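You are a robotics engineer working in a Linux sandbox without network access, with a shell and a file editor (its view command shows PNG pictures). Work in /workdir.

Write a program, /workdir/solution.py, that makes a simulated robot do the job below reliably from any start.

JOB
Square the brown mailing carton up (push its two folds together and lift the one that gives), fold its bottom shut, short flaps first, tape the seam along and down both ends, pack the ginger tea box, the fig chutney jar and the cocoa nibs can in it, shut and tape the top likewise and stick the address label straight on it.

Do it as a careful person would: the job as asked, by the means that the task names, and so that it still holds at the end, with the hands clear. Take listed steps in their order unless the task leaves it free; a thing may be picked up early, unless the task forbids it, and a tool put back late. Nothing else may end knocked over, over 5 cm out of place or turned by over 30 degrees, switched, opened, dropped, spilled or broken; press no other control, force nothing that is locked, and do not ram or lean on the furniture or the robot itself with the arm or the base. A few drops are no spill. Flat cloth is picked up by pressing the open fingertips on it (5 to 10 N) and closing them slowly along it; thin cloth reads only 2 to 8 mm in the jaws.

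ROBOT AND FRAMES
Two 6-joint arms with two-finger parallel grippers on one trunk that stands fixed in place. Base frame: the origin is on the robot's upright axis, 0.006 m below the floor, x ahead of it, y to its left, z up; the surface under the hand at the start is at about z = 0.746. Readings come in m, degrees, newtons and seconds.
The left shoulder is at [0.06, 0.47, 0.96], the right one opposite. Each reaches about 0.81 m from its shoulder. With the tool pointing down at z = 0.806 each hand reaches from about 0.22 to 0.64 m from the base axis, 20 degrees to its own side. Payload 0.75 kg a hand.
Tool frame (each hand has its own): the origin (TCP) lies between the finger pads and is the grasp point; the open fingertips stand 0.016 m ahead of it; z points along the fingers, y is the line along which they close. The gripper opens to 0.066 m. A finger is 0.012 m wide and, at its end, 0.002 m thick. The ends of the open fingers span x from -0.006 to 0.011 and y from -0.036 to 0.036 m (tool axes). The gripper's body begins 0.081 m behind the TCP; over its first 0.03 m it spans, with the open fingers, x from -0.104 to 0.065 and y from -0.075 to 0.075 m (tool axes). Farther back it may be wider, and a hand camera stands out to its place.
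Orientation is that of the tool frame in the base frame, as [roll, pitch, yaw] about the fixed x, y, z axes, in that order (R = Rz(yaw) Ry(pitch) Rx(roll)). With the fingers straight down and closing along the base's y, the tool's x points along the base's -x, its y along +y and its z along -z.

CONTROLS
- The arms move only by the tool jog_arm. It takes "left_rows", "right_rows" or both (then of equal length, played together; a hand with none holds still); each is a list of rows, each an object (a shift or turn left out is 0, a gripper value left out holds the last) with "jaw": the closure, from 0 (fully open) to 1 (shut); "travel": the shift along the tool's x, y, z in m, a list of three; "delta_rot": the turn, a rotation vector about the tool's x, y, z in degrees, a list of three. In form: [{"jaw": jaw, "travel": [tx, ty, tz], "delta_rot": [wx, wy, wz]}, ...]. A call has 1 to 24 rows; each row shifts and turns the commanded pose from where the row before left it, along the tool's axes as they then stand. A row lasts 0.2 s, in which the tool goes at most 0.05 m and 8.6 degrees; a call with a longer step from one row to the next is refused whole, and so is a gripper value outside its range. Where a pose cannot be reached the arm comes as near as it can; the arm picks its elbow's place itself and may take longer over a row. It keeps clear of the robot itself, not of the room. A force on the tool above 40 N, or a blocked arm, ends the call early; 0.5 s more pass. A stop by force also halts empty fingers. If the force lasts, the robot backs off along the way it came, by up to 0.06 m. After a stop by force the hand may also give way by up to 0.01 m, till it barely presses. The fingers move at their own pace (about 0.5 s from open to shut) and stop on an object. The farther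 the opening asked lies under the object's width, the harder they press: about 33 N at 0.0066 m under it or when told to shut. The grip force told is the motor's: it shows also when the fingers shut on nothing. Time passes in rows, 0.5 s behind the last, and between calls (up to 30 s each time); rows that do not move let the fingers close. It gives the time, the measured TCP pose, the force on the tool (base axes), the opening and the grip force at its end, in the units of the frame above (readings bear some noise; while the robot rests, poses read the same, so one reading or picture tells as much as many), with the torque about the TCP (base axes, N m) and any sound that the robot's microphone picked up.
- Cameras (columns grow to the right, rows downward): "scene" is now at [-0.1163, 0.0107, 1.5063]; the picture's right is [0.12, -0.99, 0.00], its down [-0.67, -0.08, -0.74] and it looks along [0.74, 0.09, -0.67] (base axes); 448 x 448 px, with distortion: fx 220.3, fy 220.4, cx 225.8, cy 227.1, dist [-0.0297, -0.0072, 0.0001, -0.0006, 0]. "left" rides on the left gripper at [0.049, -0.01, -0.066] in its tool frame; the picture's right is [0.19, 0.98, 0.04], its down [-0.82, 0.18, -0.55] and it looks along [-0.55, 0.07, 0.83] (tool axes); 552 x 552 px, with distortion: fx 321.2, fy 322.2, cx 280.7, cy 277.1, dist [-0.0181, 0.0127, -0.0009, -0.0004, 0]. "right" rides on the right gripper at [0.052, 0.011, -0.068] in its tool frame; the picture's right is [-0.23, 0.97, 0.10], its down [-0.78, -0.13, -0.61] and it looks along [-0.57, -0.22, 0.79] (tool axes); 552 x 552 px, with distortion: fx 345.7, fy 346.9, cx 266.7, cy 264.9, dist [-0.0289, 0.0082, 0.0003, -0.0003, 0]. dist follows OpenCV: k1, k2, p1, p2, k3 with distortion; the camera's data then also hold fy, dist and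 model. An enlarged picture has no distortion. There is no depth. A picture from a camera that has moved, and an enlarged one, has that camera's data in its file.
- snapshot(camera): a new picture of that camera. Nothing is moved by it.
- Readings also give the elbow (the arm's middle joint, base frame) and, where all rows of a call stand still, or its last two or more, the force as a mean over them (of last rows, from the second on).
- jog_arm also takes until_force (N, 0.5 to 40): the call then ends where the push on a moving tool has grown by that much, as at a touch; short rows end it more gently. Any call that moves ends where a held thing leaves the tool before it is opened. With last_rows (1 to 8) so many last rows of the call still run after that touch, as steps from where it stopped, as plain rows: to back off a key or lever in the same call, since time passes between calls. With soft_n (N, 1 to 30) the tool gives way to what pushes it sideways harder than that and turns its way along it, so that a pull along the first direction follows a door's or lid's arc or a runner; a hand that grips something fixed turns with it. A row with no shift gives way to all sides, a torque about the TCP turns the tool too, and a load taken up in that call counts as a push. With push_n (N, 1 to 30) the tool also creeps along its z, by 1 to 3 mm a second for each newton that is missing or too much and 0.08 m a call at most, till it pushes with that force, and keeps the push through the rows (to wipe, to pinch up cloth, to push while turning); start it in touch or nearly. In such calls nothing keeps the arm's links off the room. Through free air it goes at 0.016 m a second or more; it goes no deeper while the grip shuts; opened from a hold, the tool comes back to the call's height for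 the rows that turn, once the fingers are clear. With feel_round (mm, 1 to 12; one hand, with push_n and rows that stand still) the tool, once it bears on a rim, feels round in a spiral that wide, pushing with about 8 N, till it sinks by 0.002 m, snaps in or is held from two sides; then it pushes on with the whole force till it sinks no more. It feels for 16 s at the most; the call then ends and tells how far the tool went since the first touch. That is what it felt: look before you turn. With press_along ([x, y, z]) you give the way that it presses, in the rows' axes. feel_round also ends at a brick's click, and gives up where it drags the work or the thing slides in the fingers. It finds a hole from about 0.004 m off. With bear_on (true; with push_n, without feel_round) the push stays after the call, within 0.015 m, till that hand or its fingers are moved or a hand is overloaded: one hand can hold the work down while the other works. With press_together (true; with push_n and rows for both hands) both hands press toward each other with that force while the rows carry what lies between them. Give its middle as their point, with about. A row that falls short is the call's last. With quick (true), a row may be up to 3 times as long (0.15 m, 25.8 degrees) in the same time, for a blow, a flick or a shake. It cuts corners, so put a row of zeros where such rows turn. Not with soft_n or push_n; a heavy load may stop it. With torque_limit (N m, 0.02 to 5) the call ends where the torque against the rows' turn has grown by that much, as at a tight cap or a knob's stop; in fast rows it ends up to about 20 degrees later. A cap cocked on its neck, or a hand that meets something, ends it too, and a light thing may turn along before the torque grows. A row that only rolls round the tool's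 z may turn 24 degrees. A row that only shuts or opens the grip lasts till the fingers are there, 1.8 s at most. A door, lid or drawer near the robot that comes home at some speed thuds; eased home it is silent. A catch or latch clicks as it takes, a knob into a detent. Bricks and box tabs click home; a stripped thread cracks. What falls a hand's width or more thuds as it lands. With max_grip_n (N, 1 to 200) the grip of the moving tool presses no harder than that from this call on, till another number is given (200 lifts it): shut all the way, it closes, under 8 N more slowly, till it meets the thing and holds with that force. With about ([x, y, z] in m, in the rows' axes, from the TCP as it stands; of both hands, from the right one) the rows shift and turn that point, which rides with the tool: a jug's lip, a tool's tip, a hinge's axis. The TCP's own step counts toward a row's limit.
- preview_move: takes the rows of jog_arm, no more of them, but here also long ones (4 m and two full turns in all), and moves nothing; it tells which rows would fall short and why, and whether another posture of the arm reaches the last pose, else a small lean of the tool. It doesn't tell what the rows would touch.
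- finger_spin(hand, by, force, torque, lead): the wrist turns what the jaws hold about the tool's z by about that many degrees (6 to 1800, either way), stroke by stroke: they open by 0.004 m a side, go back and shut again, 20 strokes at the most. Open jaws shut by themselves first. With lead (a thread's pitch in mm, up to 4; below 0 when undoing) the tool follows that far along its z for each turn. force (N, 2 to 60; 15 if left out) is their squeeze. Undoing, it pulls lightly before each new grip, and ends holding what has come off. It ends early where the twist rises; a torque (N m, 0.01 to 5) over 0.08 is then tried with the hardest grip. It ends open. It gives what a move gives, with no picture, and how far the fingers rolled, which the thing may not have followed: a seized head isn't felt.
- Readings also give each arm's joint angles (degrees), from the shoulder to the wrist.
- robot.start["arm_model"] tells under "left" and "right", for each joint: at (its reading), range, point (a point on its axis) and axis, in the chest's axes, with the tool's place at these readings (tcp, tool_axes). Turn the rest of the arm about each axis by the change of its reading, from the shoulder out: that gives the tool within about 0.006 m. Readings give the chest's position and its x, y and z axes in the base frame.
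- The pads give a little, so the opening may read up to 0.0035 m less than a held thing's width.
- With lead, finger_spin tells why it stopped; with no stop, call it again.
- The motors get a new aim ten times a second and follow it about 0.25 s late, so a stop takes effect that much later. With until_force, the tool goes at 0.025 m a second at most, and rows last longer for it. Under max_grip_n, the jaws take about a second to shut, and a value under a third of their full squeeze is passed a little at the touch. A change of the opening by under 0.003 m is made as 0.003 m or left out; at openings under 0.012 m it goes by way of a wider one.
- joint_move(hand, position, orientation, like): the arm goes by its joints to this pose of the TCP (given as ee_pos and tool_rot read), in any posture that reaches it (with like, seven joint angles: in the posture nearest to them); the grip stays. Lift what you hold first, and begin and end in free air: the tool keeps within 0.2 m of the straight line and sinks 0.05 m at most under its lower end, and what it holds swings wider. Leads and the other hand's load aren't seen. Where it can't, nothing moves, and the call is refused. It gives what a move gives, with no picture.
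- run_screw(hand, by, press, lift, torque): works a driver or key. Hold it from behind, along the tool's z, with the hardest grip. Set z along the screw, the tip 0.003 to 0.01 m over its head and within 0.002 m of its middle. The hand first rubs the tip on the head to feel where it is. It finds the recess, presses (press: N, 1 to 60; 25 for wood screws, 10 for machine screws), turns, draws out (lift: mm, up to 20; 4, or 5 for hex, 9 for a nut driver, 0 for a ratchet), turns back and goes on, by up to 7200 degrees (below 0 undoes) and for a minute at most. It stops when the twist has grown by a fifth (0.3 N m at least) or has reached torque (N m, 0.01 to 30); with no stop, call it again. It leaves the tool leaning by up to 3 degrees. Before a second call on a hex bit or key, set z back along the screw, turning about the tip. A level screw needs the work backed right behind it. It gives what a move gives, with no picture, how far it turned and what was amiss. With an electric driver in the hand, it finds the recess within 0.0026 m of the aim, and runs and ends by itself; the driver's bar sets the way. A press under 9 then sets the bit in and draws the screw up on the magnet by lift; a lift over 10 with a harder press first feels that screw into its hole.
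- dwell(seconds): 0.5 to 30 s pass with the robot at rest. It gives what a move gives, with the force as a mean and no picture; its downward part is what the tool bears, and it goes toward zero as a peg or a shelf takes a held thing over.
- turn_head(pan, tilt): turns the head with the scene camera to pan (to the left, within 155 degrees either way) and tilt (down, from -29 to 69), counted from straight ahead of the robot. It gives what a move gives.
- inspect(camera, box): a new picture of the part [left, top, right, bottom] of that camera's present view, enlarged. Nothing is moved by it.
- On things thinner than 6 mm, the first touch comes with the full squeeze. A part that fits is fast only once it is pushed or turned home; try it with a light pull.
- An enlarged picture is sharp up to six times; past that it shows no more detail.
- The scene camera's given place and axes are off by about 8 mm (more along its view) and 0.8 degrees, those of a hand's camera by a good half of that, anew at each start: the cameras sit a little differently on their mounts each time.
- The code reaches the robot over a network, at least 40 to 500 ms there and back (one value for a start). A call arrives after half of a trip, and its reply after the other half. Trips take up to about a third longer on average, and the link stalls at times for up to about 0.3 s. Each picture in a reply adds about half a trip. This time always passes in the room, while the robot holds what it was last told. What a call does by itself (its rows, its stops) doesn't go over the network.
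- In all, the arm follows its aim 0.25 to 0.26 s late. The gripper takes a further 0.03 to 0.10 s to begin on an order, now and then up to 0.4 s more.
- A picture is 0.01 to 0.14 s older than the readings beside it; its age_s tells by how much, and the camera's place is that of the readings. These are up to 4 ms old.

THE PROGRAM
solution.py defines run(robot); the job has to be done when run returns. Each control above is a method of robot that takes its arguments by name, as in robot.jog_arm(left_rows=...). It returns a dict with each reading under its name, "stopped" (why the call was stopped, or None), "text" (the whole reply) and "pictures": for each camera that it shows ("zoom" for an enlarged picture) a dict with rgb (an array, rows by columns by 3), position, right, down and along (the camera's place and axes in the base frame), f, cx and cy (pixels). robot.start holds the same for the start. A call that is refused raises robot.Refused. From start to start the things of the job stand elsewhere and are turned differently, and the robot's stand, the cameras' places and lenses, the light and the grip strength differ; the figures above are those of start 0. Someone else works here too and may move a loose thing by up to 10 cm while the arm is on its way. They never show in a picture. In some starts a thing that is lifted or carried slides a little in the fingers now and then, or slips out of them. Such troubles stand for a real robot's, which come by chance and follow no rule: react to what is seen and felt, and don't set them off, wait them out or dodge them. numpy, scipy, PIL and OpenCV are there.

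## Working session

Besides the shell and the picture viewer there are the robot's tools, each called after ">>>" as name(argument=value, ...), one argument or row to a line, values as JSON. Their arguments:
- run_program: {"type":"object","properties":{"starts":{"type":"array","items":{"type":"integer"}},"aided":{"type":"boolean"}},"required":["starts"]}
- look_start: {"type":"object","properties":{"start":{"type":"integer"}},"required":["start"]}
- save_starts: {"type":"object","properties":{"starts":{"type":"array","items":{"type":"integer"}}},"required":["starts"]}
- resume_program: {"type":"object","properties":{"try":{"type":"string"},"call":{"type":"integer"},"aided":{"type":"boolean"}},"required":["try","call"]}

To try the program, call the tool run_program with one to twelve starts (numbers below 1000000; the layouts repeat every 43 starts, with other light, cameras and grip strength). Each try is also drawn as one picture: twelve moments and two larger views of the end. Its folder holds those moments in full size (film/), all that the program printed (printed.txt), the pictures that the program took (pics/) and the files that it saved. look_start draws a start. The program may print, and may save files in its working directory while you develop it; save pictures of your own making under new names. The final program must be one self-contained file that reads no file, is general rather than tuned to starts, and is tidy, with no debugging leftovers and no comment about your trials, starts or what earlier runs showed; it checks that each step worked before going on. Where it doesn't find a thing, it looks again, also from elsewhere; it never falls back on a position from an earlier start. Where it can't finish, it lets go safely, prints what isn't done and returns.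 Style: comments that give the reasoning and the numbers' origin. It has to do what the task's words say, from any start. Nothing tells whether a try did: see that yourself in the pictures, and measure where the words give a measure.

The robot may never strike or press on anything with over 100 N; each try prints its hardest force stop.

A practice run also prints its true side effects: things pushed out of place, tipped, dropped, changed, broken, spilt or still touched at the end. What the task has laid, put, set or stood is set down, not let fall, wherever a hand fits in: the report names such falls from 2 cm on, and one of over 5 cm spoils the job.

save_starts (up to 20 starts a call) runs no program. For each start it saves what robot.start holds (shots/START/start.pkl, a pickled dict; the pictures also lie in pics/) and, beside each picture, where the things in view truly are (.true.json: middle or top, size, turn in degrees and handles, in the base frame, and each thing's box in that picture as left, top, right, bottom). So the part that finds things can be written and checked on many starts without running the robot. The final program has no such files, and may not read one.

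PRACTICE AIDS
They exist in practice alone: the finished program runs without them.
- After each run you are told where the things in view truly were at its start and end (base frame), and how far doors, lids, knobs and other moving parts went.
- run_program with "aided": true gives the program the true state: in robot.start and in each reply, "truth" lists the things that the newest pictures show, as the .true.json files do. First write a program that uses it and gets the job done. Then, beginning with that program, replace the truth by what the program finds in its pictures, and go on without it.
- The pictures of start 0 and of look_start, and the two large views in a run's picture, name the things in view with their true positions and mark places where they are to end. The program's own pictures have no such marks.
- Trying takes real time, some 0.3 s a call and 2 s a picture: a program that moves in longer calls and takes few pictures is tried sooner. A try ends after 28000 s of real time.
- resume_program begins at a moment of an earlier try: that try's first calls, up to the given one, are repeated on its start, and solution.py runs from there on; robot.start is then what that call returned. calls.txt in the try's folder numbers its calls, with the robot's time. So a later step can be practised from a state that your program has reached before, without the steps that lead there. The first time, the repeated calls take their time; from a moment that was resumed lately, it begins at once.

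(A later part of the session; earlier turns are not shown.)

```bash
cd /workdir; ls runs | tail -15; cat runs/114_*25*/log.txt | tail -50
```

```text
113_start225
113_start228
113_start231
113_start233
113_start234
114_start20
114_start21
114_start22
114_start23
114_start24
114_start25
114_start26
114_start27
114_start28
114_start29
  145 look flat_carton q0.78 (0.273 -0.314 -105) moved [2 6] 
        true tilt 0 yaw -104.0 mid [ 0.258 -0.397  0.752] bbf=0 btf=0 bw=178
  146 look tape_gun q0.47 (0.188 -0.208 166) moved [ 5 -2]  err [ 49 493] -2 
  147 look tape_gun q-0.03 (0.589 -0.734 61) moved [23  3]  err [450 -33] 73 
  148 look tape_gun q0.31 (0.206 -0.052 76) moved [-15 -16]  err [ 67 649] 88 
  150 look tape_gun(hand) q0.27 (0.044 -0.292 28) moved [-139  -87]  err [-95 409] 40 
  153 look tape_gun(hand) q0.22 (0.711 -0.668 84) moved [145  69]  err [572  33] -84 
  156 look tape_gun(hand) q0.29 (0.266 0.033 -151) moved [46 70]  err [127 734] 41 
  161 look tape_gun q0.47 (0.184 -0.208 166) moved [-3  0]  err [ 45 493] -2 
  162 look tape_gun q0.36 (0.335 -0.628 -100) moved [-13   9]  err [196  73] -88 
  163 look tape_gun q0.31 (0.206 -0.053 76) moved [-14 -17]  err [ 67 648] 88 
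  165 look tape_gun(hand) q0.25 (0.044 -0.284 31) moved [-143  -76]  err [-95 417] 43 
  168 look tape_gun(hand) q0.43 (0.211 -0.720 125) moved [-138  -82]  err [ 72 -19] -43 
  171 look tape_gun(hand) q0.28 (0.257 0.029 -151) moved [37 64]  err [118 730] 41 
TROUBLE n=172 survey locate: the tape gun is nowhere to be seen
Trying again, as the tape gun is nowhere to be seen.
  180 look leaflet q0.66 (0.442 -0.407 -22) moved [ 2 -3]  err [-7  5] 0 
  184 look flat_carton q0.77 (0.273 -0.314 -105) moved [1 0] 
        true tilt 0 yaw -104.0 mid [ 0.258 -0.397  0.752] bbf=0 btf=0 bw=178
  185 look tape_gun q0.45 (0.194 -0.211 166) moved [10 -4]  err [ 55 490] -2 
  186 look tape_gun q0.35 (0.348 -0.637 -106) moved [0 0]  err [209  64] 86 
  187 look tape_gun q0.27 (0.482 0.073 75) moved [-1  0]  err [343 774] 87 
  189 look tape_gun(hand) q0.26 (0.046 -0.295 28) moved [-138  -88]  err [-93 406] 40 
  192 look tape_gun(hand) q0.43 (0.211 -0.719 125) moved [-137  -83]  err [ 72 -18] -43 
  195 look tape_gun(hand) q0.34 (0.538 -0.066 166) moved [  56 -138]  err [399 635] -2 
  200 look tape_gun q0.45 (0.189 -0.208 166) moved [ 4 -1]  err [ 50 493] -2 
  201 look tape_gun q0.35 (0.348 -0.637 -106) moved [0 0]  err [209  64] 86 
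  202 look tape_gun q0.32 (0.200 0.191 96) moved [3 1]  err [ 61 892] -72 
  204 look tape_gun(hand) q0.21 (0.045 -0.271 27) moved [-140  -64]  err [-94 430] 39 
  207 look tape_gun(hand) q0.43 (0.211 -0.720 125) moved [-137  -84]  err [ 72 -19] -43 
  210 look tape_gun(hand) q0.34 (0.294 0.087 -116) moved [  96 -103]  err [155 788] 76 
TROUBLE n=211 survey locate: the tape gun is nowhere to be seen
Trying again, as the tape gun is nowhere to be seen.
  219 look leaflet q0.67 (0.442 -0.408 -22) moved [-2 -8]  err [-7  5] 0 
  223 look flat_carton q0.79 (0.273 -0.315 -104) moved [1 5] 
        true tilt 0 yaw -104.0 mid [ 0.258 -0.397  0.752] bbf=0 btf=0 bw=178
  224 look tape_gun q0.46 (0.187 -0.209 166) moved [ 2 -2]  err [ 48 492] -2 
  225 look tape_gun q0.35 (0.335 -0.629 -100) moved [-14   9]  err [196  72] -88 
  226 look tape_gun q0.33 (0.206 -0.052 76) moved [-15 -16]  err [ 67 649] 88 
  228 look tape_gun(hand) q0.23 (0.043 -0.292 27) moved [-142  -85]  err [-96 409] 39 
  231 look tape_gun(hand) q0.46 (0.212 -0.720 125) moved [-137  -82]  err [ 73 -19] -43 
  234 look tape_gun(hand) q0.28 (0.268 0.013 -163) moved [48 49]  err [129 714] 29 
  239 look tape_gun q0.46 (0.189 -0.209 166) moved [ 6 -2]  err [ 50 492] -2 
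  240 look tape_gun q-0.07 (0.551 -0.714 78) moved [-14  19]  err [412 -13] -90 
  241 look tape_gun q0.30 (0.205 -0.051 75) moved [-17 -17]  err [ 66 650] 87 
  243 look tape_gun(hand) q0.24 (0.045 -0.267 17) moved [-139  -60]  err [-94 434] 29 
  246 look tape_gun(hand) q0.23 (0.707 -0.675 85) moved [141  58]  err [568  26] -83 
  249 look tape_gun(hand) q0.27 (0.272 0.036 -151) moved [51 71]  err [133 737] 41 
TROUBLE n=250 survey locate: the tape gun is nowhere to be seen
Stopped in 0 find the things
```

```bash
cd /workdir; ls runs/114_start25 runs/114_start25/pics | head -60; ls runs/114_start25/film; head -30 runs/114_start25/log.txt
```

```text
runs/114_start25:
calls.txt
ck00_54.pkl
film
film.png
fit010_flat_carton.jpg
fit011_flat_carton.jpg
fit012_flat_carton.jpg
fit056_leaflet.jpg
fit060_flat_carton.jpg
fit061_tape_gun.jpg
fit062_tape_gun.jpg
fit063_tape_gun.jpg
fit065_tape_gun.jpg
fit068_tape_gun.jpg
fit071_tape_gun.jpg
fit076_tape_gun.jpg
fit077_tape_gun.jpg
fit078_tape_gun.jpg
fit080_tape_gun.jpg
fit083_tape_gun.jpg
fit086_tape_gun.jpg
fit095_leaflet.jpg
fit099_flat_carton.jpg
fit100_tape_gun.jpg
fit101_tape_gun.jpg
fit102_tape_gun.jpg
fit104_tape_gun.jpg
fit107_tape_gun.jpg
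fit110_tape_gun.jpg
fit115_tape_gun.jpg
fit116_tape_gun.jpg
fit117_tape_gun.jpg
fit119_tape_gun.jpg
fit122_tape_gun.jpg
fit125_tape_gun.jpg
fit134_leaflet.jpg
fit136_leaflet.jpg
fit141_leaflet.jpg
fit145_flat_carton.jpg
fit146_tape_gun.jpg
fit147_tape_gun.jpg
fit148_tape_gun.jpg
fit150_tape_gun.jpg
fit153_tape_gun.jpg
fit156_tape_gun.jpg
fit161_tape_gun.jpg
fit162_tape_gun.jpg
fit163_tape_gun.jpg
fit165_tape_gun.jpg
fit168_tape_gun.jpg
fit171_tape_gun.jpg
fit180_leaflet.jpg
fit184_flat_carton.jpg
fit185_tape_gun.jpg
fit186_tape_gun.jpg
fit187_tape_gun.jpg
fit189_tape_gun.jpg
fit192_tape_gun.jpg
fit195_tape_gun.jpg
00_0s.png
01_19s.png
02_45s.png
03_75s.png
04_109s.png
05_142s.png
06_175s.png
07_217s.png
08_274s.png
09_345s.png
10_435s.png
11_515s.png
== -1 calibrate the arms n=0 t=0
  10 look flat_carton q0.41 (0.678 -0.464 -117) moved [0 1] 
        true tilt 0 yaw -104.0 mid [ 0.258 -0.397  0.752] bbf=0 btf=0 bw=178
  11 look flat_carton q0.44 (0.442 0.272 -105) moved [0 0] 
        true tilt 0 yaw -104.0 mid [ 0.258 -0.397  0.752] bbf=0 btf=0 bw=178
  12 look flat_carton q0.45 (0.566 -0.403 -120) moved [-2  1] 
        true tilt 0 yaw -104.0 mid [ 0.258 -0.397  0.752] bbf=0 btf=0 bw=178
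== 0 find the things n=54 t=142
  56 look leaflet q0.67 (0.442 -0.407 -22) moved [-2 -8]  err [-8  5] 0 
  60 look flat_carton q0.78 (0.273 -0.315 -105) moved [ 1 -1] 
        true tilt 0 yaw -104.0 mid [ 0.258 -0.397  0.752] bbf=0 btf=0 bw=178
  61 look tape_gun q0.47 (0.183 -0.207 166) moved [-1  0]  err [ 44 494] -2 
  62 look tape_gun q0.33 (0.349 -0.637 -106) moved [ 0 -1]  err [210  64] 86 
  63 look tape_gun q0.32 (0.197 0.189 95) moved [ 10 -17]  err [ 58 890] -73 
  65 look tape_gun(hand) q0.26 (0.045 -0.283 30) moved [-139  -76]  err [-94 418] 42 
  68 look tape_gun(hand) q0.43 (0.210 -0.720 125) moved [-139  -84]  err [ 71 -19] -43 
  71 look tape_gun(hand) q0.38 (0.241 0.114 -90) moved [ 54 -92]  err [102 815] -78 
  76 look tape_gun q-0.07 (0.551 -0.713 78) moved [-14  20]  err [412 -12] -90 
  77 look tape_gun q0.44 (0.190 -0.208 165) moved [-19   5]  err [ 51 493] -3 
  78 look tape_gun q0.34 (0.193 -0.052 73) moved [-24 -15]  err [ 54 649] 85 
  80 look tape_gun(hand) q0.23 (0.709 -0.675 84) moved [145  59]  err [570  26] -84 
  83 look tape_gun(hand) q0.29 (0.142 -0.290 91) moved [-66 -77]  err [  3 411] -77 
  86 look tape_gun(hand) q0.27 (0.263 0.012 -163) moved [46 49]  err [124 713] 29 
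TROUBLE n=87 survey locate: the tape gun is nowhere to be seen
Trying again, as the tape gun is nowhere to be seen.
  95 look leaflet q0.67 (0.442 -0.407 -22) moved [-3 -7]  err [-8  5] -0 
  99 look flat_carton q0.79 (0.273 -0.315 -105) moved [2 5] 
        true tilt 0 yaw -104.0 mid [ 0.258 -0.397  0.752] bbf=0 btf=0 bw=178
  100 look tape_gun q0.49 (0.183 -0.206 165) moved [1 4]  err [ 44 495] -3 
  101 look tape_gun q-0.08 (0.552 -0.715 78) moved [-13  19]  err [413 -14] 90 
```

>>> look_start(
  start=25,
)

```text
t: 0.0
left_ee_pos: [0.2869, -0.0364, 0.9792]
left_tool_rot: [179.2, -0.5, 179.9]
left_force: [1.4, -2.2, 0.9]
left_wrist_torque: [0.01, 0.0, -0.01]
left_grip_width: 0.066
left_finger_force: 0.0
left_joint angles: [65.8, 49.2, 0.0, 27.8, 0.2, 104.0, 65.7]
left_elbow: [0.1692, 0.2269, 1.1111]
right_ee_pos: [0.3164, -0.3843, 1.0867]
right_tool_rot: [-179.7, -0.4, -179.9]
right_force: [0.1, -0.3, -0.7]
right_wrist_torque: [0.0, -0.01, -0.03]
right_grip_width: 0.066
right_finger_force: 0.0
right_joint angles: [18.6, -16.3, 0.0, 102.2, -0.1, 94.7, 18.4]
right_elbow: [0.034, -0.4791, 1.2649]
chest position: [0.0, 0.0001, 0.9599]
chest axes: [[1.0, 0.0, 0.0], [0.0, 1.0, 0.0], [0.0, 0.0, 1.0]]
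head pan, tilt: [-24.2, 66.8]
pictures: runs/115_start25/pics/000_scene.png, runs/115_start25/pics/000_right.png, runs/115_start25/pics/000_left.png
```

View /workdir/runs/115_start25/pics/000_scene.png

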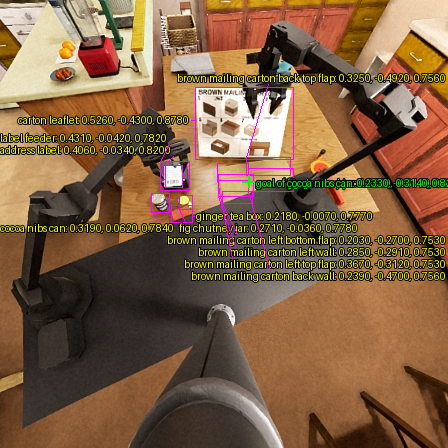

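View /workdir/runs/114_start25/film.png

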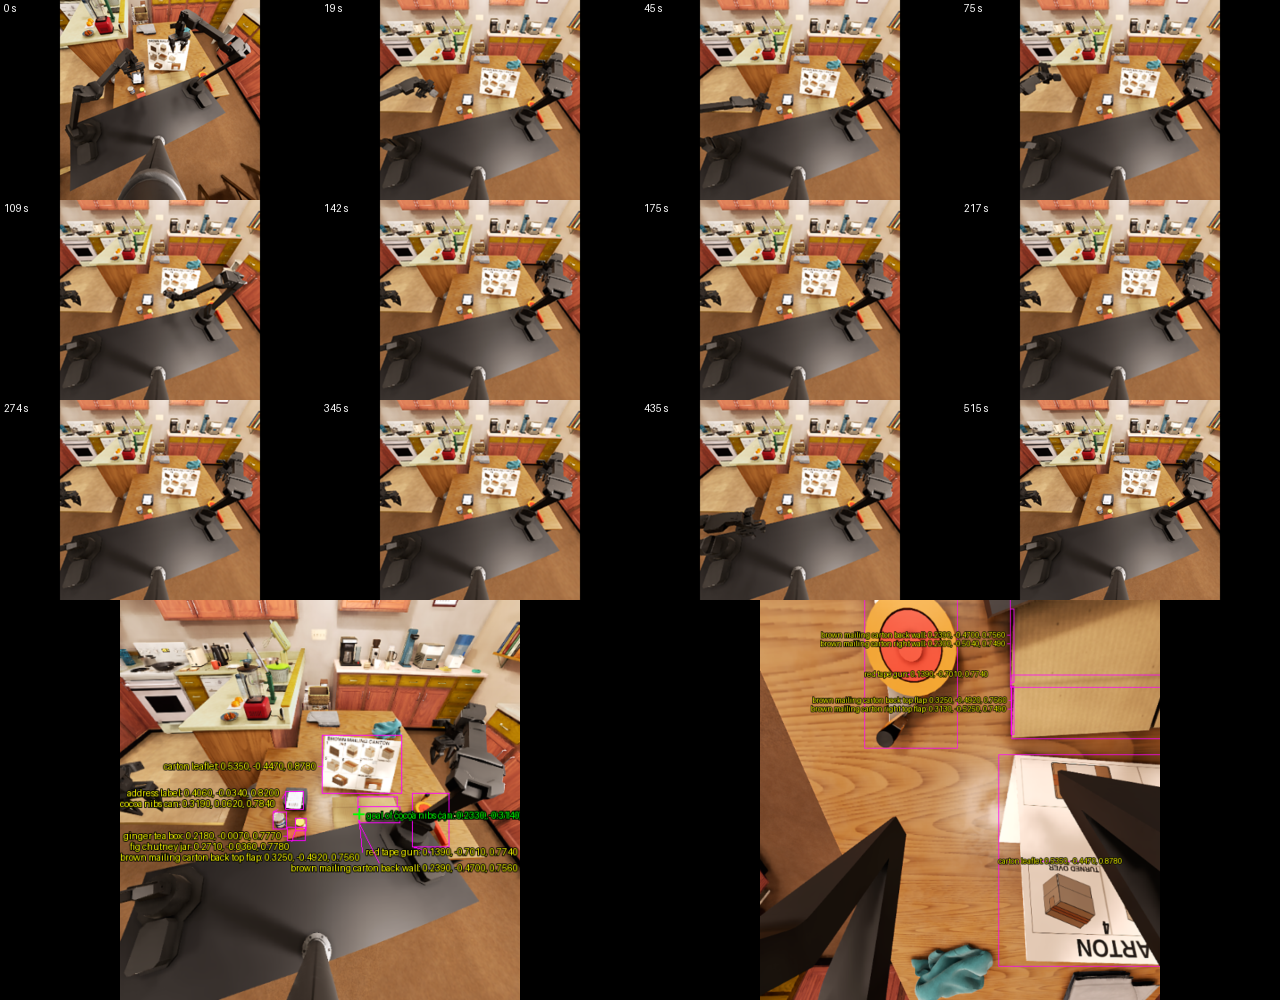

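```bash
cd /workdir; cat tools/lab.py | head -80; cat src/4_things.py
```

```text
import sys,time,pickle; sys.path.insert(0,'/workdir/tools'); import dry
globals().update({k:v for k,v in dry.load().items() if k[:2]!='__' and k!='print'})
ALL='16 2 43 44 89 90 91 92 93 51 9 96 97 55'.split()
def cal(st):
    z,p,R,off=pickle.load(open(f'/tmp/cal{st}.pkl','rb')); return z,Pose(p,R)
def zoom(D,fix,P,r):
    w=View(D['scene'],fix); u,v=w.project(P); h=w.focal*r/((P-w.camera.p)@w.camera.R[:,2]); return View(dry.synth(D,[u-h,v-h,u+h,v+h]),fix)
def sheet(ims,cols,size=None,out='/tmp/m.png'):
    ims=[cv2.resize(i,(size,size),interpolation=cv2.INTER_AREA) if size else i for i in ims]; ims+=[0*ims[0]]*(-len(ims)%cols)
    cv2.imwrite(out,np.vstack([np.hstack(ims[i:i+cols]) for i in range(0,len(ims),cols)])[...,::-1])
def plane(view,F,half,n=448,tick=.02):
    a=np.linspace(-half,half,n); G=np.stack([*np.meshgrid(a,-a),np.zeros((n,n))],-1)
    im=cv2.remap(view.rgb,view.project(F@G).astype(np.float32),None,1)
    for x in np.arange(-20,21)*tick:
        for y in np.arange(-20,21)*tick: cv2.circle(im,(round((x+half)/2/half*(n-1)),round((half-y)/2/half*(n-1))),3 if x==y==0 else 1,(0,255,0),-1)
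    return im
def why(a,way,blocks=None,other=None,**bulk):
    out=[]
    for bend in(1,-1):
        q,m=a.solve(way,bend); span=norm(a.links(q)[1]-a.shoulder.p,axis=1); mo=q-a.offset; tl=np.minimum(mo-JOINT_LOW,JOINT_HIGH-mo); i,j=np.unravel_index(tl.argmin(),tl.shape); c=a.clearance(q,BODY if blocks is None else blocks,other,**bulk)
        out.append((min(m,c.min()),f'bend{bend:+d} span {span.max():.3f}@{span.argmax()} joint{j+1} left {tl.min():.0f}@{i} q5 {np.abs(q[:,4]).min():.0f}@{np.abs(q[:,4]).argmin()} leap {np.abs(np.diff(q,axis=0)).max(initial=0):.0f} clear {c.min():.3f}@{c.argmin()}'))
    return max(out)[1]
import glob,json,re
def view_at(R,n,seat=None):
    calls=[int(l.split()[0]) for l in open(R+'/calls.txt') if l.split()[-1]=='inspect']; f=sorted(glob.glob(R+'/pics/*_zoom.png'),key=lambda f:int(f.split('/')[-1].split('_')[0]))
    assert len(calls)==len(f),(len(calls),len(f)); f=f[calls.index(n)]; d=json.load(open(f[:-3]+'json')); d['rgb']=cv2.imread(f)[...,::-1].copy(); v=View(d)
    if seat: v.camera=v.camera@seat
    return v
def job_of(R,k=1): return loads(open(glob.glob(R+'/ck%02d_*'%k)[0],'rb').read(),None)[0]
# -------------------------------------------------------------------------------- the things

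# The carton. Its frame lies on the table under its middle, with x along the long walls, from
# the left hand to the right one, and y away from the robot. While it is flat or lies open on
# its side, that is the middle of the long wall that it rests on.
LENGTH, WIDTH, WALL, FLAP, CARD = .2208, .1503, .101, .075, .0035
END, SIDE, TUBE = LENGTH / 2, WIDTH / 2, WALL / 2 + FLAP
FLAT = 2        # the angle at which its short walls lie while it is flat
# Its rim, the height of the upper short flaps' creases, when it stands on its open top flaps
# and when it stands on its shut bottom. The long flaps' creases lie one thickness higher.
BOTTOM_UP, UPRIGHT = TUBE + WALL / 2 - CARD, WALL - CARD
# The tape gun, lying on its side: x from the handle to the nose, z up from the tape's middle.
GUN_HALF = .029
ROLL, ROLL_RADIUS = vec(.04, .0095, 0), .053
ROLLER, ROLLER_RADIUS = vec(.1415, -.0505, 0), .012
HANDLE = vec(-.042, -.017, -.006)       # where it is gripped, close behind the roll
IN_JAWS = Pose(HANDLE, turn('x', -90))  # z from jaw to jaw: it can only slide in x, y and yaw
# The label lies on the feeder's top and juts out at its -y side.
FEEDER_TOP, LABEL_WIDTH, LABEL_LENGTH, LABEL_EDGE = .075, .076, .114, -.083
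TABLE_HALF = .6


def face(*corners, colour=None):
    return colour, [*corners, corners[0]]


def line(*corners):
    return None, corners


def rectangle(x0, x1, y0, y1, z):
    return [(x0, y0, z), (x1, y0, z), (x1, y1, z), (x0, y1, z)]


def circle(x, y, z, radius, angles=range(0, 360, 20)):
    return [(x + radius * cos(angle), y + radius * sin(angle), z) for angle in angles]


def walls(x0, x1, y0, y1, z0, z1):
    low, high = rectangle(x0, x1, y0, y1, z0), rectangle(x0, x1, y0, y1, z1)
    return [face(low[k - 1], low[k], high[k], high[k - 1]) for k in range(4)]


def cuboid(x0, x1, y0, y1, z0, z1, colour=None):
    return [face(*rectangle(x0, x1, y0, y1, z1), colour=colour), *walls(x0, x1, y0, y1, z0, z1)]


def flat_carton(skew=FLAT):
    """The upper layer: a short wall at the angle `skew` and a long one, with slots between their flaps."""
    crease, top, short = WIDTH * cos(skew) - END, .0078 + WIDTH * sin(skew), TUBE - CARD
    fold = crease + LENGTH
    return [line(*[(x, y * side, z) for x, y, z in corners]) for side in (1, -1) for corners in (
        [(-END, 0, .007), (-END, WALL / 2, .007), (CARD - END, WALL / 2, .008), (CARD - END, short, .008),
         (crease - CARD, short, top), (crease - CARD, WALL / 2, top)],
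        [(crease + CARD, WALL / 2, top), (crease + CARD, TUBE, top), (fold - CARD, TUBE, top),
         (fold - CARD, WALL / 2, top), (fold, WALL / 2, top), (fold, 0, top)])]


def lying_carton(skew, near):
    """On a long wall, with the short walls raised to the angle `skew`; its near end is at y = near."""
    shift, top = WIDTH * cos(skew), WIDTH * sin(skew) + CARD
    left, right = shift - END, shift + END
    return [line((left, near, top), (-END, near, 0), (END, near, 0), (right, near, top)),
            face(*rectangle(left, right, near, TUBE, top)),
            face((-END, near, 0), (left, near, top), (left, TUBE, top), (-END, TUBE, 0))]


def skewed(lines, skew):
    return [line(*[(x + y * cos(skew), y, z) for x, y, z in corners]) for _, corners in lines]


def standing_carton(rim, skew, **folds):
    """`folds` tells by how much each of the upper flaps in view is folded in."""
    def flap(angle, out, half, height, yaw):
        tip = out - FLAP * sin(angle), height + FLAP * cos(angle)
        return line(*[(x * cos(yaw) - y * sin(yaw), x * sin(yaw) + y * cos(yaw), z) for y, x, z in (
            (-half, out, height), (-half, *tip), (half, *tip), (half, out, height))])

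    short, long = (END, SIDE - CARD, rim), (SIDE, END - CARD, rim + CARD)
    creases = {'left': (*short, 180), 'right': (*short, 0), 'near': (*long, -90), 'far': (*long, 90)}
    return skewed([line((-END, SIDE, rim), (-END, SIDE, 0), (-END, -SIDE, 0), (END, -SIDE, 0), (END, -SIDE, rim)),
                   line((-END, -SIDE, 0), (-END, -SIDE, rim)),
                   *[flap(angle, *creases[name]) for name, angle in folds.items()]], skew)


def taped_carton(rim, skew):
    """With both edges of the tape, along the top and down the end that the scene camera sees."""
    end, side, top = END + CARD / 2, SIDE + CARD / 2, rim + 2 * CARD
    return skewed([line((-end, side, top), (-end, side, 0), (-end, -side, 0), (end, -side, 0), (end, -side, top)),
                   line((-end, -side, 0), *rectangle(-end, end, -side, side, top), (-end, -side, top)),
                   *[line((-end, y, top - .035), (-end, y, top), (end, y, top)) for y in (-.024, .024)]], skew)


def tape_gun():
    return [face(*circle(*ROLL[:2], .025, ROLL_RADIUS)),
            face(*circle(*ROLL[:2], .025, .037), colour='red'),
            # The small roller tells most about the turn when the handle is hidden: it counts twice.
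            *[face(*circle(*ROLLER[:2], GUN_HALF, ROLLER_RADIUS), colour='black')] * 2,
            *cuboid(-.1535, -.022, -.028, -.006, -.02, .012)]


def held_gun(flex=0):
    """The gun in the frame IN_JAWS; the fingers let it give sideways by the angle `flex`."""
    return [face(*[(x + z * sin(flex), y, z - x * sin(flex)) for x, y, z in IN_JAWS.inverse() @ np.array(corners[1:])],
                 colour=colour) for colour, corners in tape_gun()]


def label():
    return [face(*rectangle(-LABEL_LENGTH / 2, LABEL_LENGTH / 2, -LABEL_WIDTH / 2, LABEL_WIDTH / 2, 0), colour='pale')]


def feeder():
    top = rectangle(-LABEL_WIDTH / 2, LABEL_WIDTH / 2, LABEL_EDGE, LABEL_EDGE + LABEL_LENGTH, FEEDER_TOP)
    return [*cuboid(-.059, .059, -.05, .0565, 0, FEEDER_TOP, 'dark'), *[face(*top, colour='pale')] * 2]


def leaflet():
    return [face((0, .212, 0), (0, -.212, 0), (.151, -.212, .263), (.151, .212, .263), colour='pale')]


def table_sides():
    return [line((-.25, y, 0), (.3, y, 0)) for y in (-TABLE_HALF, TABLE_HALF)]


def tea_box(length, width, height):
    return cuboid(-length / 2, length / 2, -width / 2, width / 2, 0, height, 'orange')


def round_body(radius, height):
    """The sides and the rounded foot of an upright cylinder, seen from its -x side."""
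    return line((0, radius, height), *circle(0, 0, .0045, radius, range(90, 271, 20)), (0, -radius, height))


def jar(width, height):
    return [face(*circle(0, 0, height, .42 * width), colour='yellow'), round_body(width / 2, .65 * height)]


def can(width, height):
    return [face(*circle(0, 0, height, width / 2), colour='pale'), round_body(width / 2, height)]


class Thing:
    """Something on the table: its model, the room that it takes (a function of what was seen),
    how far it may be turned (None if it is round), the ranges of its sizes, and how it was last
    seen or is expected."""

    def __init__(self, name, model, room, pose, turned, **sizes):
        self.name, self.model, self.room, self.turned, self.sizes = name, model, room, turned, sizes
        self.seen = SimpleNamespace(pose=pose, **{size: np.mean(span) for size, span in sizes.items()})

    @property
    def pose(self):
        return self.seen.pose

    def blocks(self, pose=None):
        return [((pose or self.pose) @ middle, half) for middle, half in self.room(self.seen)]


def flat_room(seen):
    return [block(Pose(), (-END, -TUBE, 0), (END + WIDTH, TUBE, .008 + WIDTH * sin(getattr(seen, 'skew', FLAT))))]


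def lying_room(seen):
    shift = WIDTH * cos(seen.skew)
    return [block(Pose(), (min(shift, 0) - END, seen.near, 0), (max(shift, 0) + END, TUBE, WIDTH + CARD))]


def standing_room(seen):
    top = seen.rim + 2 * CARD + FLAP * cos(min(seen.near, seen.far))
    return [block(Pose(), (-END, -SIDE, 0), (END, SIDE, top))]


def taped_room(seen):
    return [block(Pose(), (-END, -SIDE, 0), (END, SIDE, seen.rim + 2 * CARD))]


def gun_room(_):
    return [block(Pose(), (-.154, -.03, -.029), (-.01, .03, .013)),
            block(Pose(), (-.014, -.045, -.029), (.094, .063, .029)),
            block(Pose(), (.09, -.063, -.029), (.154, 0, .029))]


def feeder_room(_):
    return [block(Pose(), (-.06, -.052, 0), (.06, .058, FEEDER_TOP)),
            block(Pose(), (-.04, LABEL_EDGE, .07), (.04, 0, FEEDER_TOP))]


def leaflet_room(_):
    return [block(Pose(R=turn('y', 30)), (0, -.212, 0), (.15, .212, .305))]


def goods_room(seen):
    length = getattr(seen, 'length', seen.width)
    return [block(Pose(), (-length / 2, -seen.width / 2, 0), (length / 2, seen.width / 2, seen.height))]
```

```bash
cd /workdir; cat src/8_plan.py; cat src/7_ways.py
```

```text
# -------------------------------------------------------------------- choosing where to work

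def points_in(blocks):
    return np.vstack([pose @ lattice(*[np.linspace(-h, h, 2 + int(h / .017)) for h in half])
                      for pose, half in blocks])


def gap_to(blocks, balls):
    return (distance_to(blocks, balls[:, :3]) - balls[:, 3]).min(initial=1)


def swept_by(arm, path, *bulk):
    middles, radii = arm.balls(path, *bulk)
    return np.vstack([np.column_stack([posture, radii]) for posture in middles])


def in_way(thing, balls):
    return gap_to(thing.blocks(), balls) < .008


def apart(a, b):
    """How far two places are from each other; a turn counts like the way of the carton's end."""
    return norm(a.p - b.p) + END * np.radians(abs(wrapped(a.yaw - b.yaw)))


def best_spot(scene, spots, cost, foot, shapes, needs, enough):
    """The spot for the carton with the most room and reach to spare, less its cost.

    Given in the spot's frame, the points `foot` have to be on the table and the blocks `shapes`
    have to be free; each of `needs` is an arm, the ways of which it has to manage one, its jaws'
    width and its load. Loose things in the way only count against a spot, as they can be moved.
    Gives the pose, its margin, and the balls that carton and arms take up near the table.
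    """
    loose = {scene.gun: .006, **{good: .0015 for good in scene.goods}}
    fixed, body = scene.blocks(scene.carton, *loose), points_in(shapes)
    best = SimpleNamespace(score=-1, margin=-1)
    for spot in sorted(spots, key=cost):
        least, points = max(best.score + cost(spot), -.002), spot @ body
        if least >= enough:
            break
        margin = min(enough, scene.on_table(spot @ foot) + .01, distance_to(fixed, points).min() + .01,
                     distance_to(BODY, points[body[:, 2] > .02]).min(initial=1))
        balls = [np.column_stack([points, np.zeros(len(points))])]
        for arm, ways, width, load in needs:
            if margin > least:
                choice = arm.choose(spot @ ways, BODY + fixed, enough=enough, width=width, load=load)
                margin = min(margin, choice.margin)
                balls.append(swept_by(arm, choice.path, width, load))
        if margin > least:
            balls = np.vstack(balls)
            balls = balls[balls[:, 2] - balls[:, 3] < scene.table + .11]
            score = margin - cost(spot) - sum(bother for thing, bother in loose.items() if in_way(thing, balls))
            if score > best.score:
                best = SimpleNamespace(pose=spot, score=score, margin=margin, balls=balls)
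    if best.margin < -.002:
        raise Trouble('there is no spot with room enough to work on the carton')
    return best


def rolling_needs(arms, start, roll, end, part=slice(None)):
    return [(arm, [way[part] for way in ways], width, NOTHING)
            for arm, ways, width in zip(arms, rolling(start @ roll[0], end @ roll[1], roll[2]), (WIDE, 0))]


def working_spot(scene):
    """Where the standing carton is folded, taped, turned over, packed and labelled. The tape gun
    leaves the least choice: it needs the seam some 0.17 m to the left of the right shoulder."""
    left, right = arms = scene.rig.arms
    grasp, needs = SAGGED, []
    for rim in (BOTTOM_UP, UPRIGHT):
        needs += [(right, [joined(taping(Pose(), rim, grasp))], .022, carried(GUN_BALLS, grasp)),
                  (left, cornering(rim), 0, NOTHING), (left, straddling(rim), WIDE, NOTHING)]
        needs += [(arm, ways, WIDE, NOTHING) for arm, ways in zip(arms * 2, folding(rim))]
    needs += rolling_needs(arms, Pose(), STAND_UP, Pose(), slice(-5, None))
    needs += rolling_needs(arms, Pose(), LAY_DOWN, ON_ITS_SIDE) + rolling_needs(arms, ON_ITS_SIDE, SET_UPRIGHT, Pose())
    needs += [(right, [packing(good.name, packing_grasps(good)[0])], WIDE, NOTHING) for good in scene.goods]
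    needs += [(left, [labelling(PINCHES[0])], 0, NOTHING)]
    spots = [standing((x, y, scene.table), yaw) for x, y, yaw in
             lattice(np.arange(.32, .47, .015), np.arange(-.29, -.12, .0075), range(-88, -60, 4))]
    # The gun may be laid aside for a time, but in the end it needs its own place again.
    right_end = lattice((END,), (-SIDE, 0, SIDE), (.03,))
    spots = [spot for spot in spots if distance_to(scene.gun.blocks(), spot @ right_end).min() > .03]
    peels = [swept_by(left, left.choose([scene.feeder.pose @ way], BODY).path, 0, NOTHING)
             for pinch in PINCHES for way in peeling(pinch)]

    @functools.cache
    def crowding(spot):
        """By how much the carton would be in the way of the hand that takes the label."""
        carton = [block(spot, (-END, -SIDE, 0), (END, SIDE, UPRIGHT + 2 * CARD))]
        return max(0, .006 - max(gap_to(carton, balls) for balls in peels))

    return best_spot(scene, spots, crowding, lattice((-END, END), (-SIDE, SIDE), (0,)),
                     [block(Pose(), (-END, -SIDE - .02, 0), (END, TUBE - .015, .18))], needs, AMPLE)


def dragging(x, angles=((90, 0), (180, 0), (0, 0), (0, 20))):
    """Ways to press on the flat carton, which is 0.008 m thick at its left fold and 0.012 m
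    from its first crease on."""
    hands = [touching((x, 0, ramp(x, (-.08, .04), (.008, .012))), tool(*hand), HEEL, -6 * Z) for hand in angles]
    return [[above(pose, .09), pose] for pose in hands]


def opening_spot(scene, bother):
    """Where the flat carton can be squared up, and then be taken between the hands: where it is,
    unless it can slide straight to a spot that is better by more than `bother`."""
    here, flat, arms = scene.carton.pose, flat_room(None), scene.rig.arms
    fixed, body = scene.feeder.blocks() + scene.leaflet.blocks(), points_in(flat)

    def swept(spot):
        return np.vstack([pose @ body for pose in here.toward(spot, (0, .33, .66, 1))])

    def cost(spot):
        # A tightly folded arm is so stiff that its hand jams on the table.
        span = norm(spot @ raising(FLAT)[1] @ (-HAND * Z) - arms[1].shoulder.p)
        return .4 * max(0, .28 - span) + (0 if spot is here else bother + .03 * apart(spot, here))

    least = min(.006, distance_to(fixed, here @ body).min() - .001)
    spots = [standing(here.p + (x, y, 0), yaw)
             for x, y, yaw in lattice(np.arange(-.12, .1, .015), np.arange(-.09, .22, .015), range(-104, -75, 7))]
    spots = [here] + [spot for spot in spots if distance_to(fixed, swept(spot)).min() > least]
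    needs = [(arm, [way], WIDE, NOTHING) for arm, way in zip(arms, opening())]
    needs += rolling_needs(arms, Pose(X * .015), STAND_UP, Pose(), slice(4))
    best = best_spot(scene, spots, cost, lattice((-END, END + .05), (-WALL / 2, WALL / 2), (0,)),
                     flat + [block(Pose(), (-END - .06, -TUBE, .05), (END + WIDTH, TUBE, WIDTH))], needs, .013)
    best.balls = np.vstack([best.balls, np.pad(swept(best.pose), ((0, 0), (0, 1)))])
    return best


def places_for(scene, good, keep_clear, work):
    """Free places for an article, outside the balls `keep_clear` and a finger's room from the other
    goods. Those come first from which the right hand can pack it into a carton at `work`."""
    right, others = scene.rig.right, scene.blocks(good)
    goods = [part for other in scene.goods if other is not good for part in other.blocks()]
    carton = [block(work, (-END, -SIDE, 0), (END, SIDE, UPRIGHT + FLAP))]
    radius = norm(good.blocks()[0][1][:2]) if good.turned else good.seen.width / 2
    ranked = []
    for point in lattice(np.arange(.24, .66, .02), np.arange(-.6, .4, .02), (scene.table,)):
        column = point + np.outer((0, .03, .06), Z)
        place = standing(point, atan2(*(point - right.shoulder.p)[1::-1]))
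        if (scene.on_table([point]) > .03 and distance_to(BODY + others, column).min() > radius + .02
                and distance_to(goods, column).min() > radius + .04 and gap_to(good.blocks(place), keep_clear) > .02):
            far = norm(point - right.shoulder.p)
            margin = -1 if far > .72 else right.choose(place @ descents(packing_grasps(good)), width=WIDE, load=NOTHING,
                                                       blocks=BODY + carton + scene.blocks(good, scene.carton)).margin
            ranked.append((.001 * far - np.clip(margin, .003, .015), place))
    ranked.sort(key=lambda entry: entry[0])
    return [place @ standing(ZERO, yaw) for _, place in ranked for yaw in range(0, 360, 180 if good.turned else 60)]


def place_for_gun(scene, keep_clear):
    """The nearest free place for the tape gun, outside the balls `keep_clear`."""
    gun, others = scene.gun, BODY + scene.blocks(scene.gun)
    body, foot = points_in(gun_room(None)), np.array([ROLL, ROLLER, HANDLE])
    places = [standing(gun.pose.p + (x, y, 0), gun.pose.yaw + yaw)
              for x, y, yaw in lattice(np.arange(-.2, .21, .025), np.arange(-.25, .11, .025), range(-180, 180, 20))]
    for place in sorted(places, key=lambda place: apart(place, gun.pose)):
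        if (scene.on_table(place @ foot) > .005 and distance_to(others, place @ body).min() > .02
                and gap_to(gun.blocks(place), keep_clear) > .018
                and scene.rig.right.choose(place @ gun_ways(), others, width=WIDE).margin > .008):
            return place
    raise Trouble('there is no free place for the tape gun')
# ------------------------------------------------------------ the hands' poses for each step
# In the carton's frame unless said otherwise. A pair of poses or ways is [left, right].

OUTSIDE = END + CARD
SQUEEZE = 12    # the push on the flat carton's folds


def touching(point, R, part=TIP, push=ZERO):
    """The hand's pose with `part` of it at `point`."""
    return Pose(point - R @ part, R, np.asarray(push, float))


def above(pose, height):
    return pose.shifted(Z * height)


def raising(angle, force=0, gap=0, tilt=33):
    """Both hands at the carton's two folds, with its short walls raised to `angle`.

    The left fold has the long wall under it: there steep fingers are a stop, borne down on the
    table so that they cannot ride over it, and later lean back from the wall that comes up. The
    right fold, with the short wall under it, is the one that gives; it is pushed along that wall,
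    whose end lies 5 to 9 mm high. With the heel on the table, `tilt` sets the toe to that height.
    """
    along, force = vec(cos(angle), 0, sin(angle)), force * ramp(angle, (20, 40, 65, 102, 120), (1, .75, .4, .35, 0))
    left, right = ramp(angle, (45, 85), (25, 53)), ramp(angle, (40, 70), (tilt, 20))
    # Past 125 degrees the right hand only sinks, and the carton slides under it.
    crease = vec(END + WIDTH * max(0, cos(125) - cos(angle)), 0, .012 * sin(tilt) - WIDTH * sin(FLAT))
    fold = crease + (WIDTH + ramp(angle, (15, 45), (0, .0025)) + gap) * along
    return [touching((-END - gap, 0, .012 * sin(left)), tool(0, left), TOE, force * max(.3, cos(angle)) * (X - Z) - 2 * Z),
            touching(fold, tool(180, right), TOE, -force * along - Z * (2 + force / 3) * (angle <= FLAT))]


def opening():
    """The main poses of each hand in squaring up; the left one's last two take it away."""
    left, right = zip(raising(FLAT, gap=.01), *map(raising, (10, 45, 70, 102.5)))
    return [[above(left[0], .08), *left, left[-1].shifted((-.03, 0, .02)), left[-1].shifted((-.07, 0, .155))],
            [above(right[0], .08), *right, raising(134)[1]]]


def rolling(start, end, angle):
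    """Each hand's ways to carry the carton between them, as in a lathe, and roll it by `angle`
    about the x axis of the frames `start` and `end`. The shut right fingertips are only a pivot;
    the open left ones turn it. Fingertips slide on the walls when over 15 degrees off square."""
    def way(side, R, turning):
        def hand(axis, share, gap=0, load=0):
            return axis @ touching(side * (OUTSIDE + gap) * X, turn('x', turning * (share - .5)) @ R, TOE,
                                   (0 if gap else -side * CLASP, 0, load))

        return [hand(above(start, .09), 0, .03), hand(start, 0, .02), hand(start, 0),
                *[hand(axis, share, load=weight) for axis, share in zip(high[0].toward(high[1], shares), shares)],
                hand(end, 1), hand(end, 1, .02), hand(above(end, .09), 1, .03)]

    # The flaps' corners swing 0.147 m out from the carton's middle. Unless it is rolled, it slides.
    lift, weight = (.055, 1.5) if angle else (0, 0)
    high = [Pose((*axis.p[:2], max(start.p[2], end.p[2]) + lift), axis.R) for axis in (start, end)]
    shares = np.linspace(0, 1, 7)
    # Till it is taped, the left fingertips keep it square; for that they must not lie along its creases.
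    middles = (0, 25, 45, -10) if angle < 0 else (0, -25, 25, -45, 45)
    return [[way(-1, turn('x', middle) @ tool(0, 80), angle) for middle in middles],
            [way(1, turn('x', middle) @ tool(180, 78), 0) for middle in (0, -30, 30)]]


# The push between the hands, and where the axis of each roll passes through the carton before and
# after it: from lying onto its top flaps, from there onto its side again, and on onto its bottom.
CLASP = 8
HIGH_AXIS, FAR_AXIS = Pose((0, 0, SIDE + .028)), Pose((0, .026, TUBE))
STAND_UP, LAY_DOWN = (HIGH_AXIS, FAR_AXIS, -90), (FAR_AXIS, HIGH_AXIS, 90)
SET_UPRIGHT = Pose((0, .018, SIDE + .002)), Pose((0, 0, WALL / 2 + .021)), 90
ON_ITS_SIDE = Pose((0, -.025, 0))

# While folding, the left hand leans in from the left with its jaws one above the other, and the
# right one comes from above with its jaws along x; the bulky sides point away from the robot.
FOLDERS = [tool(yaw, tilt, -90) for yaw, tilt in ((0, 48), (0, 57), (-15, 55), (0, 40))]
WEDGE, BACKING_JAWS = tool(90, 0), .048


def on_flap(crease, inward, angle, radii, off):
    """A point `off` outside a flap that is folded by `angle`, and the flap's outward normal."""
    normal = Z * sin(angle) - inward * cos(angle)
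    return crease + (Z * cos(angle) + inward * sin(angle)) * ramp(angle, (0, 45, 90), radii) + normal * off, normal


def short_flap(rim, side, R, angle, gap=0):
    """One fingertip of the open left (-1) or right (1) hand on the short flap of its side."""
    y, radii = (.02, (.05, .046, .04)) if side < 0 else (.038, (.06, .062, .066))
    point, normal = on_flap((side * END, y, rim), -side * X, angle, radii, CARD + gap)
    return touching(point, R, TIP - Y * WIDE / 2, -normal * (0 if gap else 1.8))


def wedging(rim, depth, push=ZERO):
    """The open right hand with one fingertip at the edge of each folded short flap."""
    return touching((0, .038, rim - depth), WEDGE, push=push)


def long_flap(rim, side, R, angle, gap=0):
    """The shut left fingertips on the near (-1) or the far (1) long flap. They rub it towards its
    crease, which bears the carton down on the table instead of pushing it away."""
    point, normal = on_flap((-.055, side * SIDE, rim + CARD), -side * Y, angle,
                            (.068, .053, .048), CARD + gap + ramp(angle, (0, 25), (.006, 0)))
    corner = min(normal @ R @ vec(x, y, 0) for x in (-.006, .006) for y in (-.002, .002))
    return touching(point - normal * corner, R, push=-normal * (0 if gap else 4))


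def backing(rim, angle, gap=0):
    """One right fingertip on the near flap. The other ends up 0.02 m lower, before the near wall,
    and backs that wall once the jaws have closed to BACKING_JAWS."""
    point, normal = on_flap((-.025, -SIDE, rim + CARD), Y, angle, [.052] * 3, CARD + .002 + gap)
    return touching(point, turn('x', 20) @ tool(0, -12), TOE + Y * WIDE / 2, -normal * (0 if gap else 4))


def sweeping(flap, *which, start=-3, count=19):
    """From above, down behind a flap that stands at the angle `start`, and over with it."""
    behind = flap(*which, start, .014)
    return [above(behind, .04), behind, *[flap(*which, angle) for angle in np.linspace(start, 90, count)]]


def closing(flap, *which):
    """The same for a long flap that has been folded, and has sprung back by about half."""
    return sweeping(flap, *which, start=35, count=7)


def folding(rim):
    """In their main poses, the ways of the left hand and of the right one for the short flaps and
    the near one, and then of each for the far flap."""
    sweep = functools.partial(sweeping, count=3)
    return [[sweep(short_flap, rim, -1, R) + sweep(long_flap, rim, -1, R) for R in FOLDERS],
            [sweep(short_flap, rim, 1, WEDGE)],
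            [sweep(long_flap, rim, 1, R) for R in FOLDERS], [closing(backing, rim)]]


def holding(point, R, part, start, force):
    """The way for a part of the left hand to come down on a point of the carton's top."""
    return [touching(point + off, R, part, -Z * push) for off, push in ((start, 0), (.012 * Z, 0), (ZERO, force))]


def straddling(rim):
    """An open fingertip on each long flap, leaning away from the tape gun."""
    return [holding(vec(-.06, 0, rim + 2 * CARD), tool(*hand), HEEL, Z * .09, 12)
            for hand in ((0, 60), (-15, 60), (0, 48), (-25, 55), (15, 60))]


def cornering(rim):
    """On the far edge, beside the tape gun's path, and with a finger's back, as its tip would pierce
    the card. The nearer it is to the middle, the less the carton swivels about it."""
    return [holding(vec(x, SIDE, rim + 2 * CARD), tool(-26, tilt, -70), KNUCKLE, (-.015, 0, .04), 13)
            for tilt in (76, 72) for x in (-.055, -.065, -.075, -.085)]


def gun_grasp(lean):
    """The hand on the gun's handle, in the gun's frame, leaning back from the roll of tape.
    From a forward lean it walks back along the handle as it comes upright, by 0.5 mm a degree."""
    return Pose(HANDLE - X * .0005 * min(lean, 0), tool(0, lean))


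# The hand leans back as far as the robot's body lets it. When lifted, the gun sags in the fingers
# till its handle meets the hand, at a lean of 36 degrees.
LEANS = 30, 15, 0, -10, -20
SAG = 36
SAGGED = gun_grasp(SAG).shifted((-.006, 0, -.004))
GUN_BALLS = np.array([(x, HANDLE[1], -.004, .022) for x in (-.14, -.11, -.08)] + [
    (*ROLL + .025 * heading(angle), .034) for angle in range(0, 360, 60)] + [(.11, -.03, 0, .03), (*ROLLER, .028)])


def gun_ways(grasp=SAGGED):
    """In its frame, ways down to where the gun lies. It turns about its nose there, by as much as it sags."""
    def hand(lean, share):
        lifted = max(lean, 0)
        gun = nose @ Pose(R=turn('y', share * (SAG - lifted))) @ nose.inverse()
        held = gun_grasp(lean + share * (lifted - lean))
        return Pose(gun @ held.p, held.R) @ SAGGED.inverse() @ grasp

    nose = Pose((ROLLER[0], 0, -GUN_HALF))
    return [[above(hand(lean, 1), .06), *[hand(lean, share) for share in np.linspace(1, 0, 4)]] for lean in LEANS]


def laying(place, grasp):
    """Ways to lay the gun down, short by what the hand sinks under its push: fingertips that open on the table jam."""
    return [above(place, max(.005, .009 - GUN_HALF - (way[-1] @ TIP)[2])) @ way for way in gun_ways(grasp)]


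def carried(balls, grasp):
    return np.column_stack([grasp.inverse() @ balls[:, :3], balls[:, 3]])


def taping(frame, rim, grasp, slope=37):
    """The gun's runs on a carton at `frame`, by name. Each entry gives the roller's x and height over the
    top, the handle's slope (90 is upright, less leans ahead and stretches the arm) and the push along x and z."""
    wall, top = OUTSIDE + ROLLER_RADIUS - .001, ROLLER_RADIUS - .003
    seam = [(x, top, ramp(x, (-.1, .03, .1), (58, 76, 80)), -1.8, -3.5) for x in np.linspace(.072, -.108, 6)]
    # The roller may trail by 20 mm, as arm and fingers give. So it goes well past each edge before
    # it turns, or it would be jammed against the face that it is leaving.
    runs = {'near': [(wall + .04, .03, 74, 0, 0), (wall + .025, -.058, 82, 0, 0)],
            # At a slope under 78 the gun's frame would bear on the top edge instead.
            'right end': [(wall, -.058, 82, -2.6, 0), (wall, -.034, 82, -2.6, 0)],
            'right edge': [(wall, -.002, 82, -2.6, 2), (wall, top + .009, 80, -1.8, 1.5),
                           (END - .005, top, 80, -1.8, -2), seam[0]],
            'right seam': seam[1:2], 'left seam': seam[2:],
            'left edge': [(x, top, 56, -1.8, -3.5) for x in (-.114, -.12, -.127, -.135)],
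            # From a slope of 41 on, the blade keeps the roller off the card. The arm is at its
            # longest here, so it begins at `slope` and flattens as the wrist comes down.
            'left end': [(-wall, -.011 - .019 * k, max(34, slope - 2 * k), 2.5, 0) for k in range(3)],
            'cut': [(-wall, -.05, 64, 3, 0)],
            'away': [(-wall - .04, -.05, 60, 0, 0), (-wall - .04, .05, 70, 0, 0), (.1, .05, 76, 0, 0)]}

    def hand(x, z, angle, along, up):
        # The push along the seam twists the gun in the jaws, which takes the roller off the seam.
        y = ramp(along, (-2.6, -1.8, 0, 2.5), (-.007, -.009, 0, .017))
        return touching((x, y, rim + 2 * CARD + z), turn('y', angle) @ turn('x', 90) @ grasp.R,
                        grasp.inverse() @ ROLLER, (along, 0, up))

    return {name: frame @ [hand(*entry) for entry in run] for name, run in runs.items()}


def joined(runs):
    return sum(runs.values(), [])


# How far the fingertips reach over the label's edge, and how wide they open for that.
LABEL_GRIP, LABEL_JAWS = .014, .03
LABEL_BALLS = np.array([(0, 0, .055, .04), (0, 0, .09, .04)])
# As on the leaflet: lengthwise on the top, towards one long side.
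LABEL_PLACE = Pose((0, -.02, UPRIGHT + 2 * CARD))
# How the hand may hold it: the jaws one above the other, and the fingers along it or at an angle.
PINCHES = [turn('x', angle) @ turn('z', spin) for angle in (0, 15, -15, 30, 40) for spin in (-90, 90)]


def peeling(pinch):
    """In the feeder's frame: ways to the label's free edge, and away with it."""
    return [[touching((0, LABEL_EDGE + y, FEEDER_TOP + z), tool(90, tilt) @ pinch) for y, z in (
        (-.025, .05), (-.012, .004), (LABEL_GRIP, 0), (-.01, .015), (-.03, .04), (-.04, .1))] for tilt in (70, 60)]


def labelling(pinch):
    """The label droops so that its free end hangs 0.055 m under the fingertips and 0.083 m ahead.
    That end is put down first; then the hand sinks in an arc about it."""
    return LABEL_PLACE @ [touching((LABEL_LENGTH / 2 - back, 0, z), tool(0, tilt) @ pinch) for back, z, tilt in (
        (.083, .11, 70), (.083, .055, 70), (.094, .03, 67), (.099, .007, 64), (.135, .025, 64), (.17, .08, 64))]


def dabbing(x, height=0):
    """Both right fingertips on the label, side by side across it."""
    return LABEL_PLACE @ touching((x, 0, height), tool(180, 15), TOE, ZERO if height else -6 * Z)


# Where each article stands in the carton, the hand's tilt, and how far off the middle and how deep
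# under the top it grips. The hand is as wide as the carton, so it enters slantwise; this keeps it
# 5 mm or more from the flaps and the goods. The lowest article is where the right flap dips in.
# The jar is held by its lid, as fingertips slip off its sloping shoulder.
PACKING = {'ginger tea box': SimpleNamespace(x=.031, y=.021, yaw=77, tilt=26, along=.012, depth=.012),
           'cocoa nibs can': SimpleNamespace(x=-.044, y=.023, yaw=127, tilt=19, along=0, depth=.012),
           'fig chutney jar': SimpleNamespace(x=-.029, y=-.041, yaw=-102, tilt=22, along=0, depth=.002)}


def goods_grasps(thing, tilt, along=0):
    """In the article's frame: the jaws across its width. Close by something tall the hand may
    also have to lean sideways; the jaws then tip the box into line."""
    grasps = [Pose(Z * (thing.seen.height - PACKING[thing.name].depth) + heading(yaw) * along, tool(yaw, tilt))
              for yaw in range(0, 360, 180 if thing.turned else 30)]
    return grasps + [touching(grasp @ TIP, turn('x', lean) @ grasp.R)
                     for lean in (10, -10) for grasp in grasps if thing.turned]


def as_held(thing, grasp):
    """The grasp once the article is lifted, with its frame turned so that the hand points along x."""
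    if thing.turned:
        grasp = touching(grasp @ TIP, turn('x', -atan2(grasp.R[1, 2], -grasp.R[2, 2])) @ grasp.R)
    return Pose(R=turn('z', atan2(grasp.R[0, 1], grasp.R[1, 1]))) @ grasp


def packing_grasps(thing):
    return goods_grasps(thing, PACKING[thing.name].tilt, PACKING[thing.name].along)


def descents(grasps):
    """Ways down to the grasps. At first the hand nods about its wrist, for its camera to see the whole article."""
    nod = Pose(-HAND * Z, turn('y', 8)) @ Pose(HAND * Z)
    return [[above(grasp @ Pose(-.05 * Z) @ nod, .06), above(grasp, .06), grasp] for grasp in grasps]


def packing(name, grasp):
    """Past the flaps' edges in the middle of the opening, and then aside and down to its place."""
    place = PACKING[name]
    return [standing((place.x * share, place.y * share, z), place.yaw) @ grasp
            for share, z in ((.3, .205), (.3, .16), (1, .115), (1, 2 * CARD))]
```

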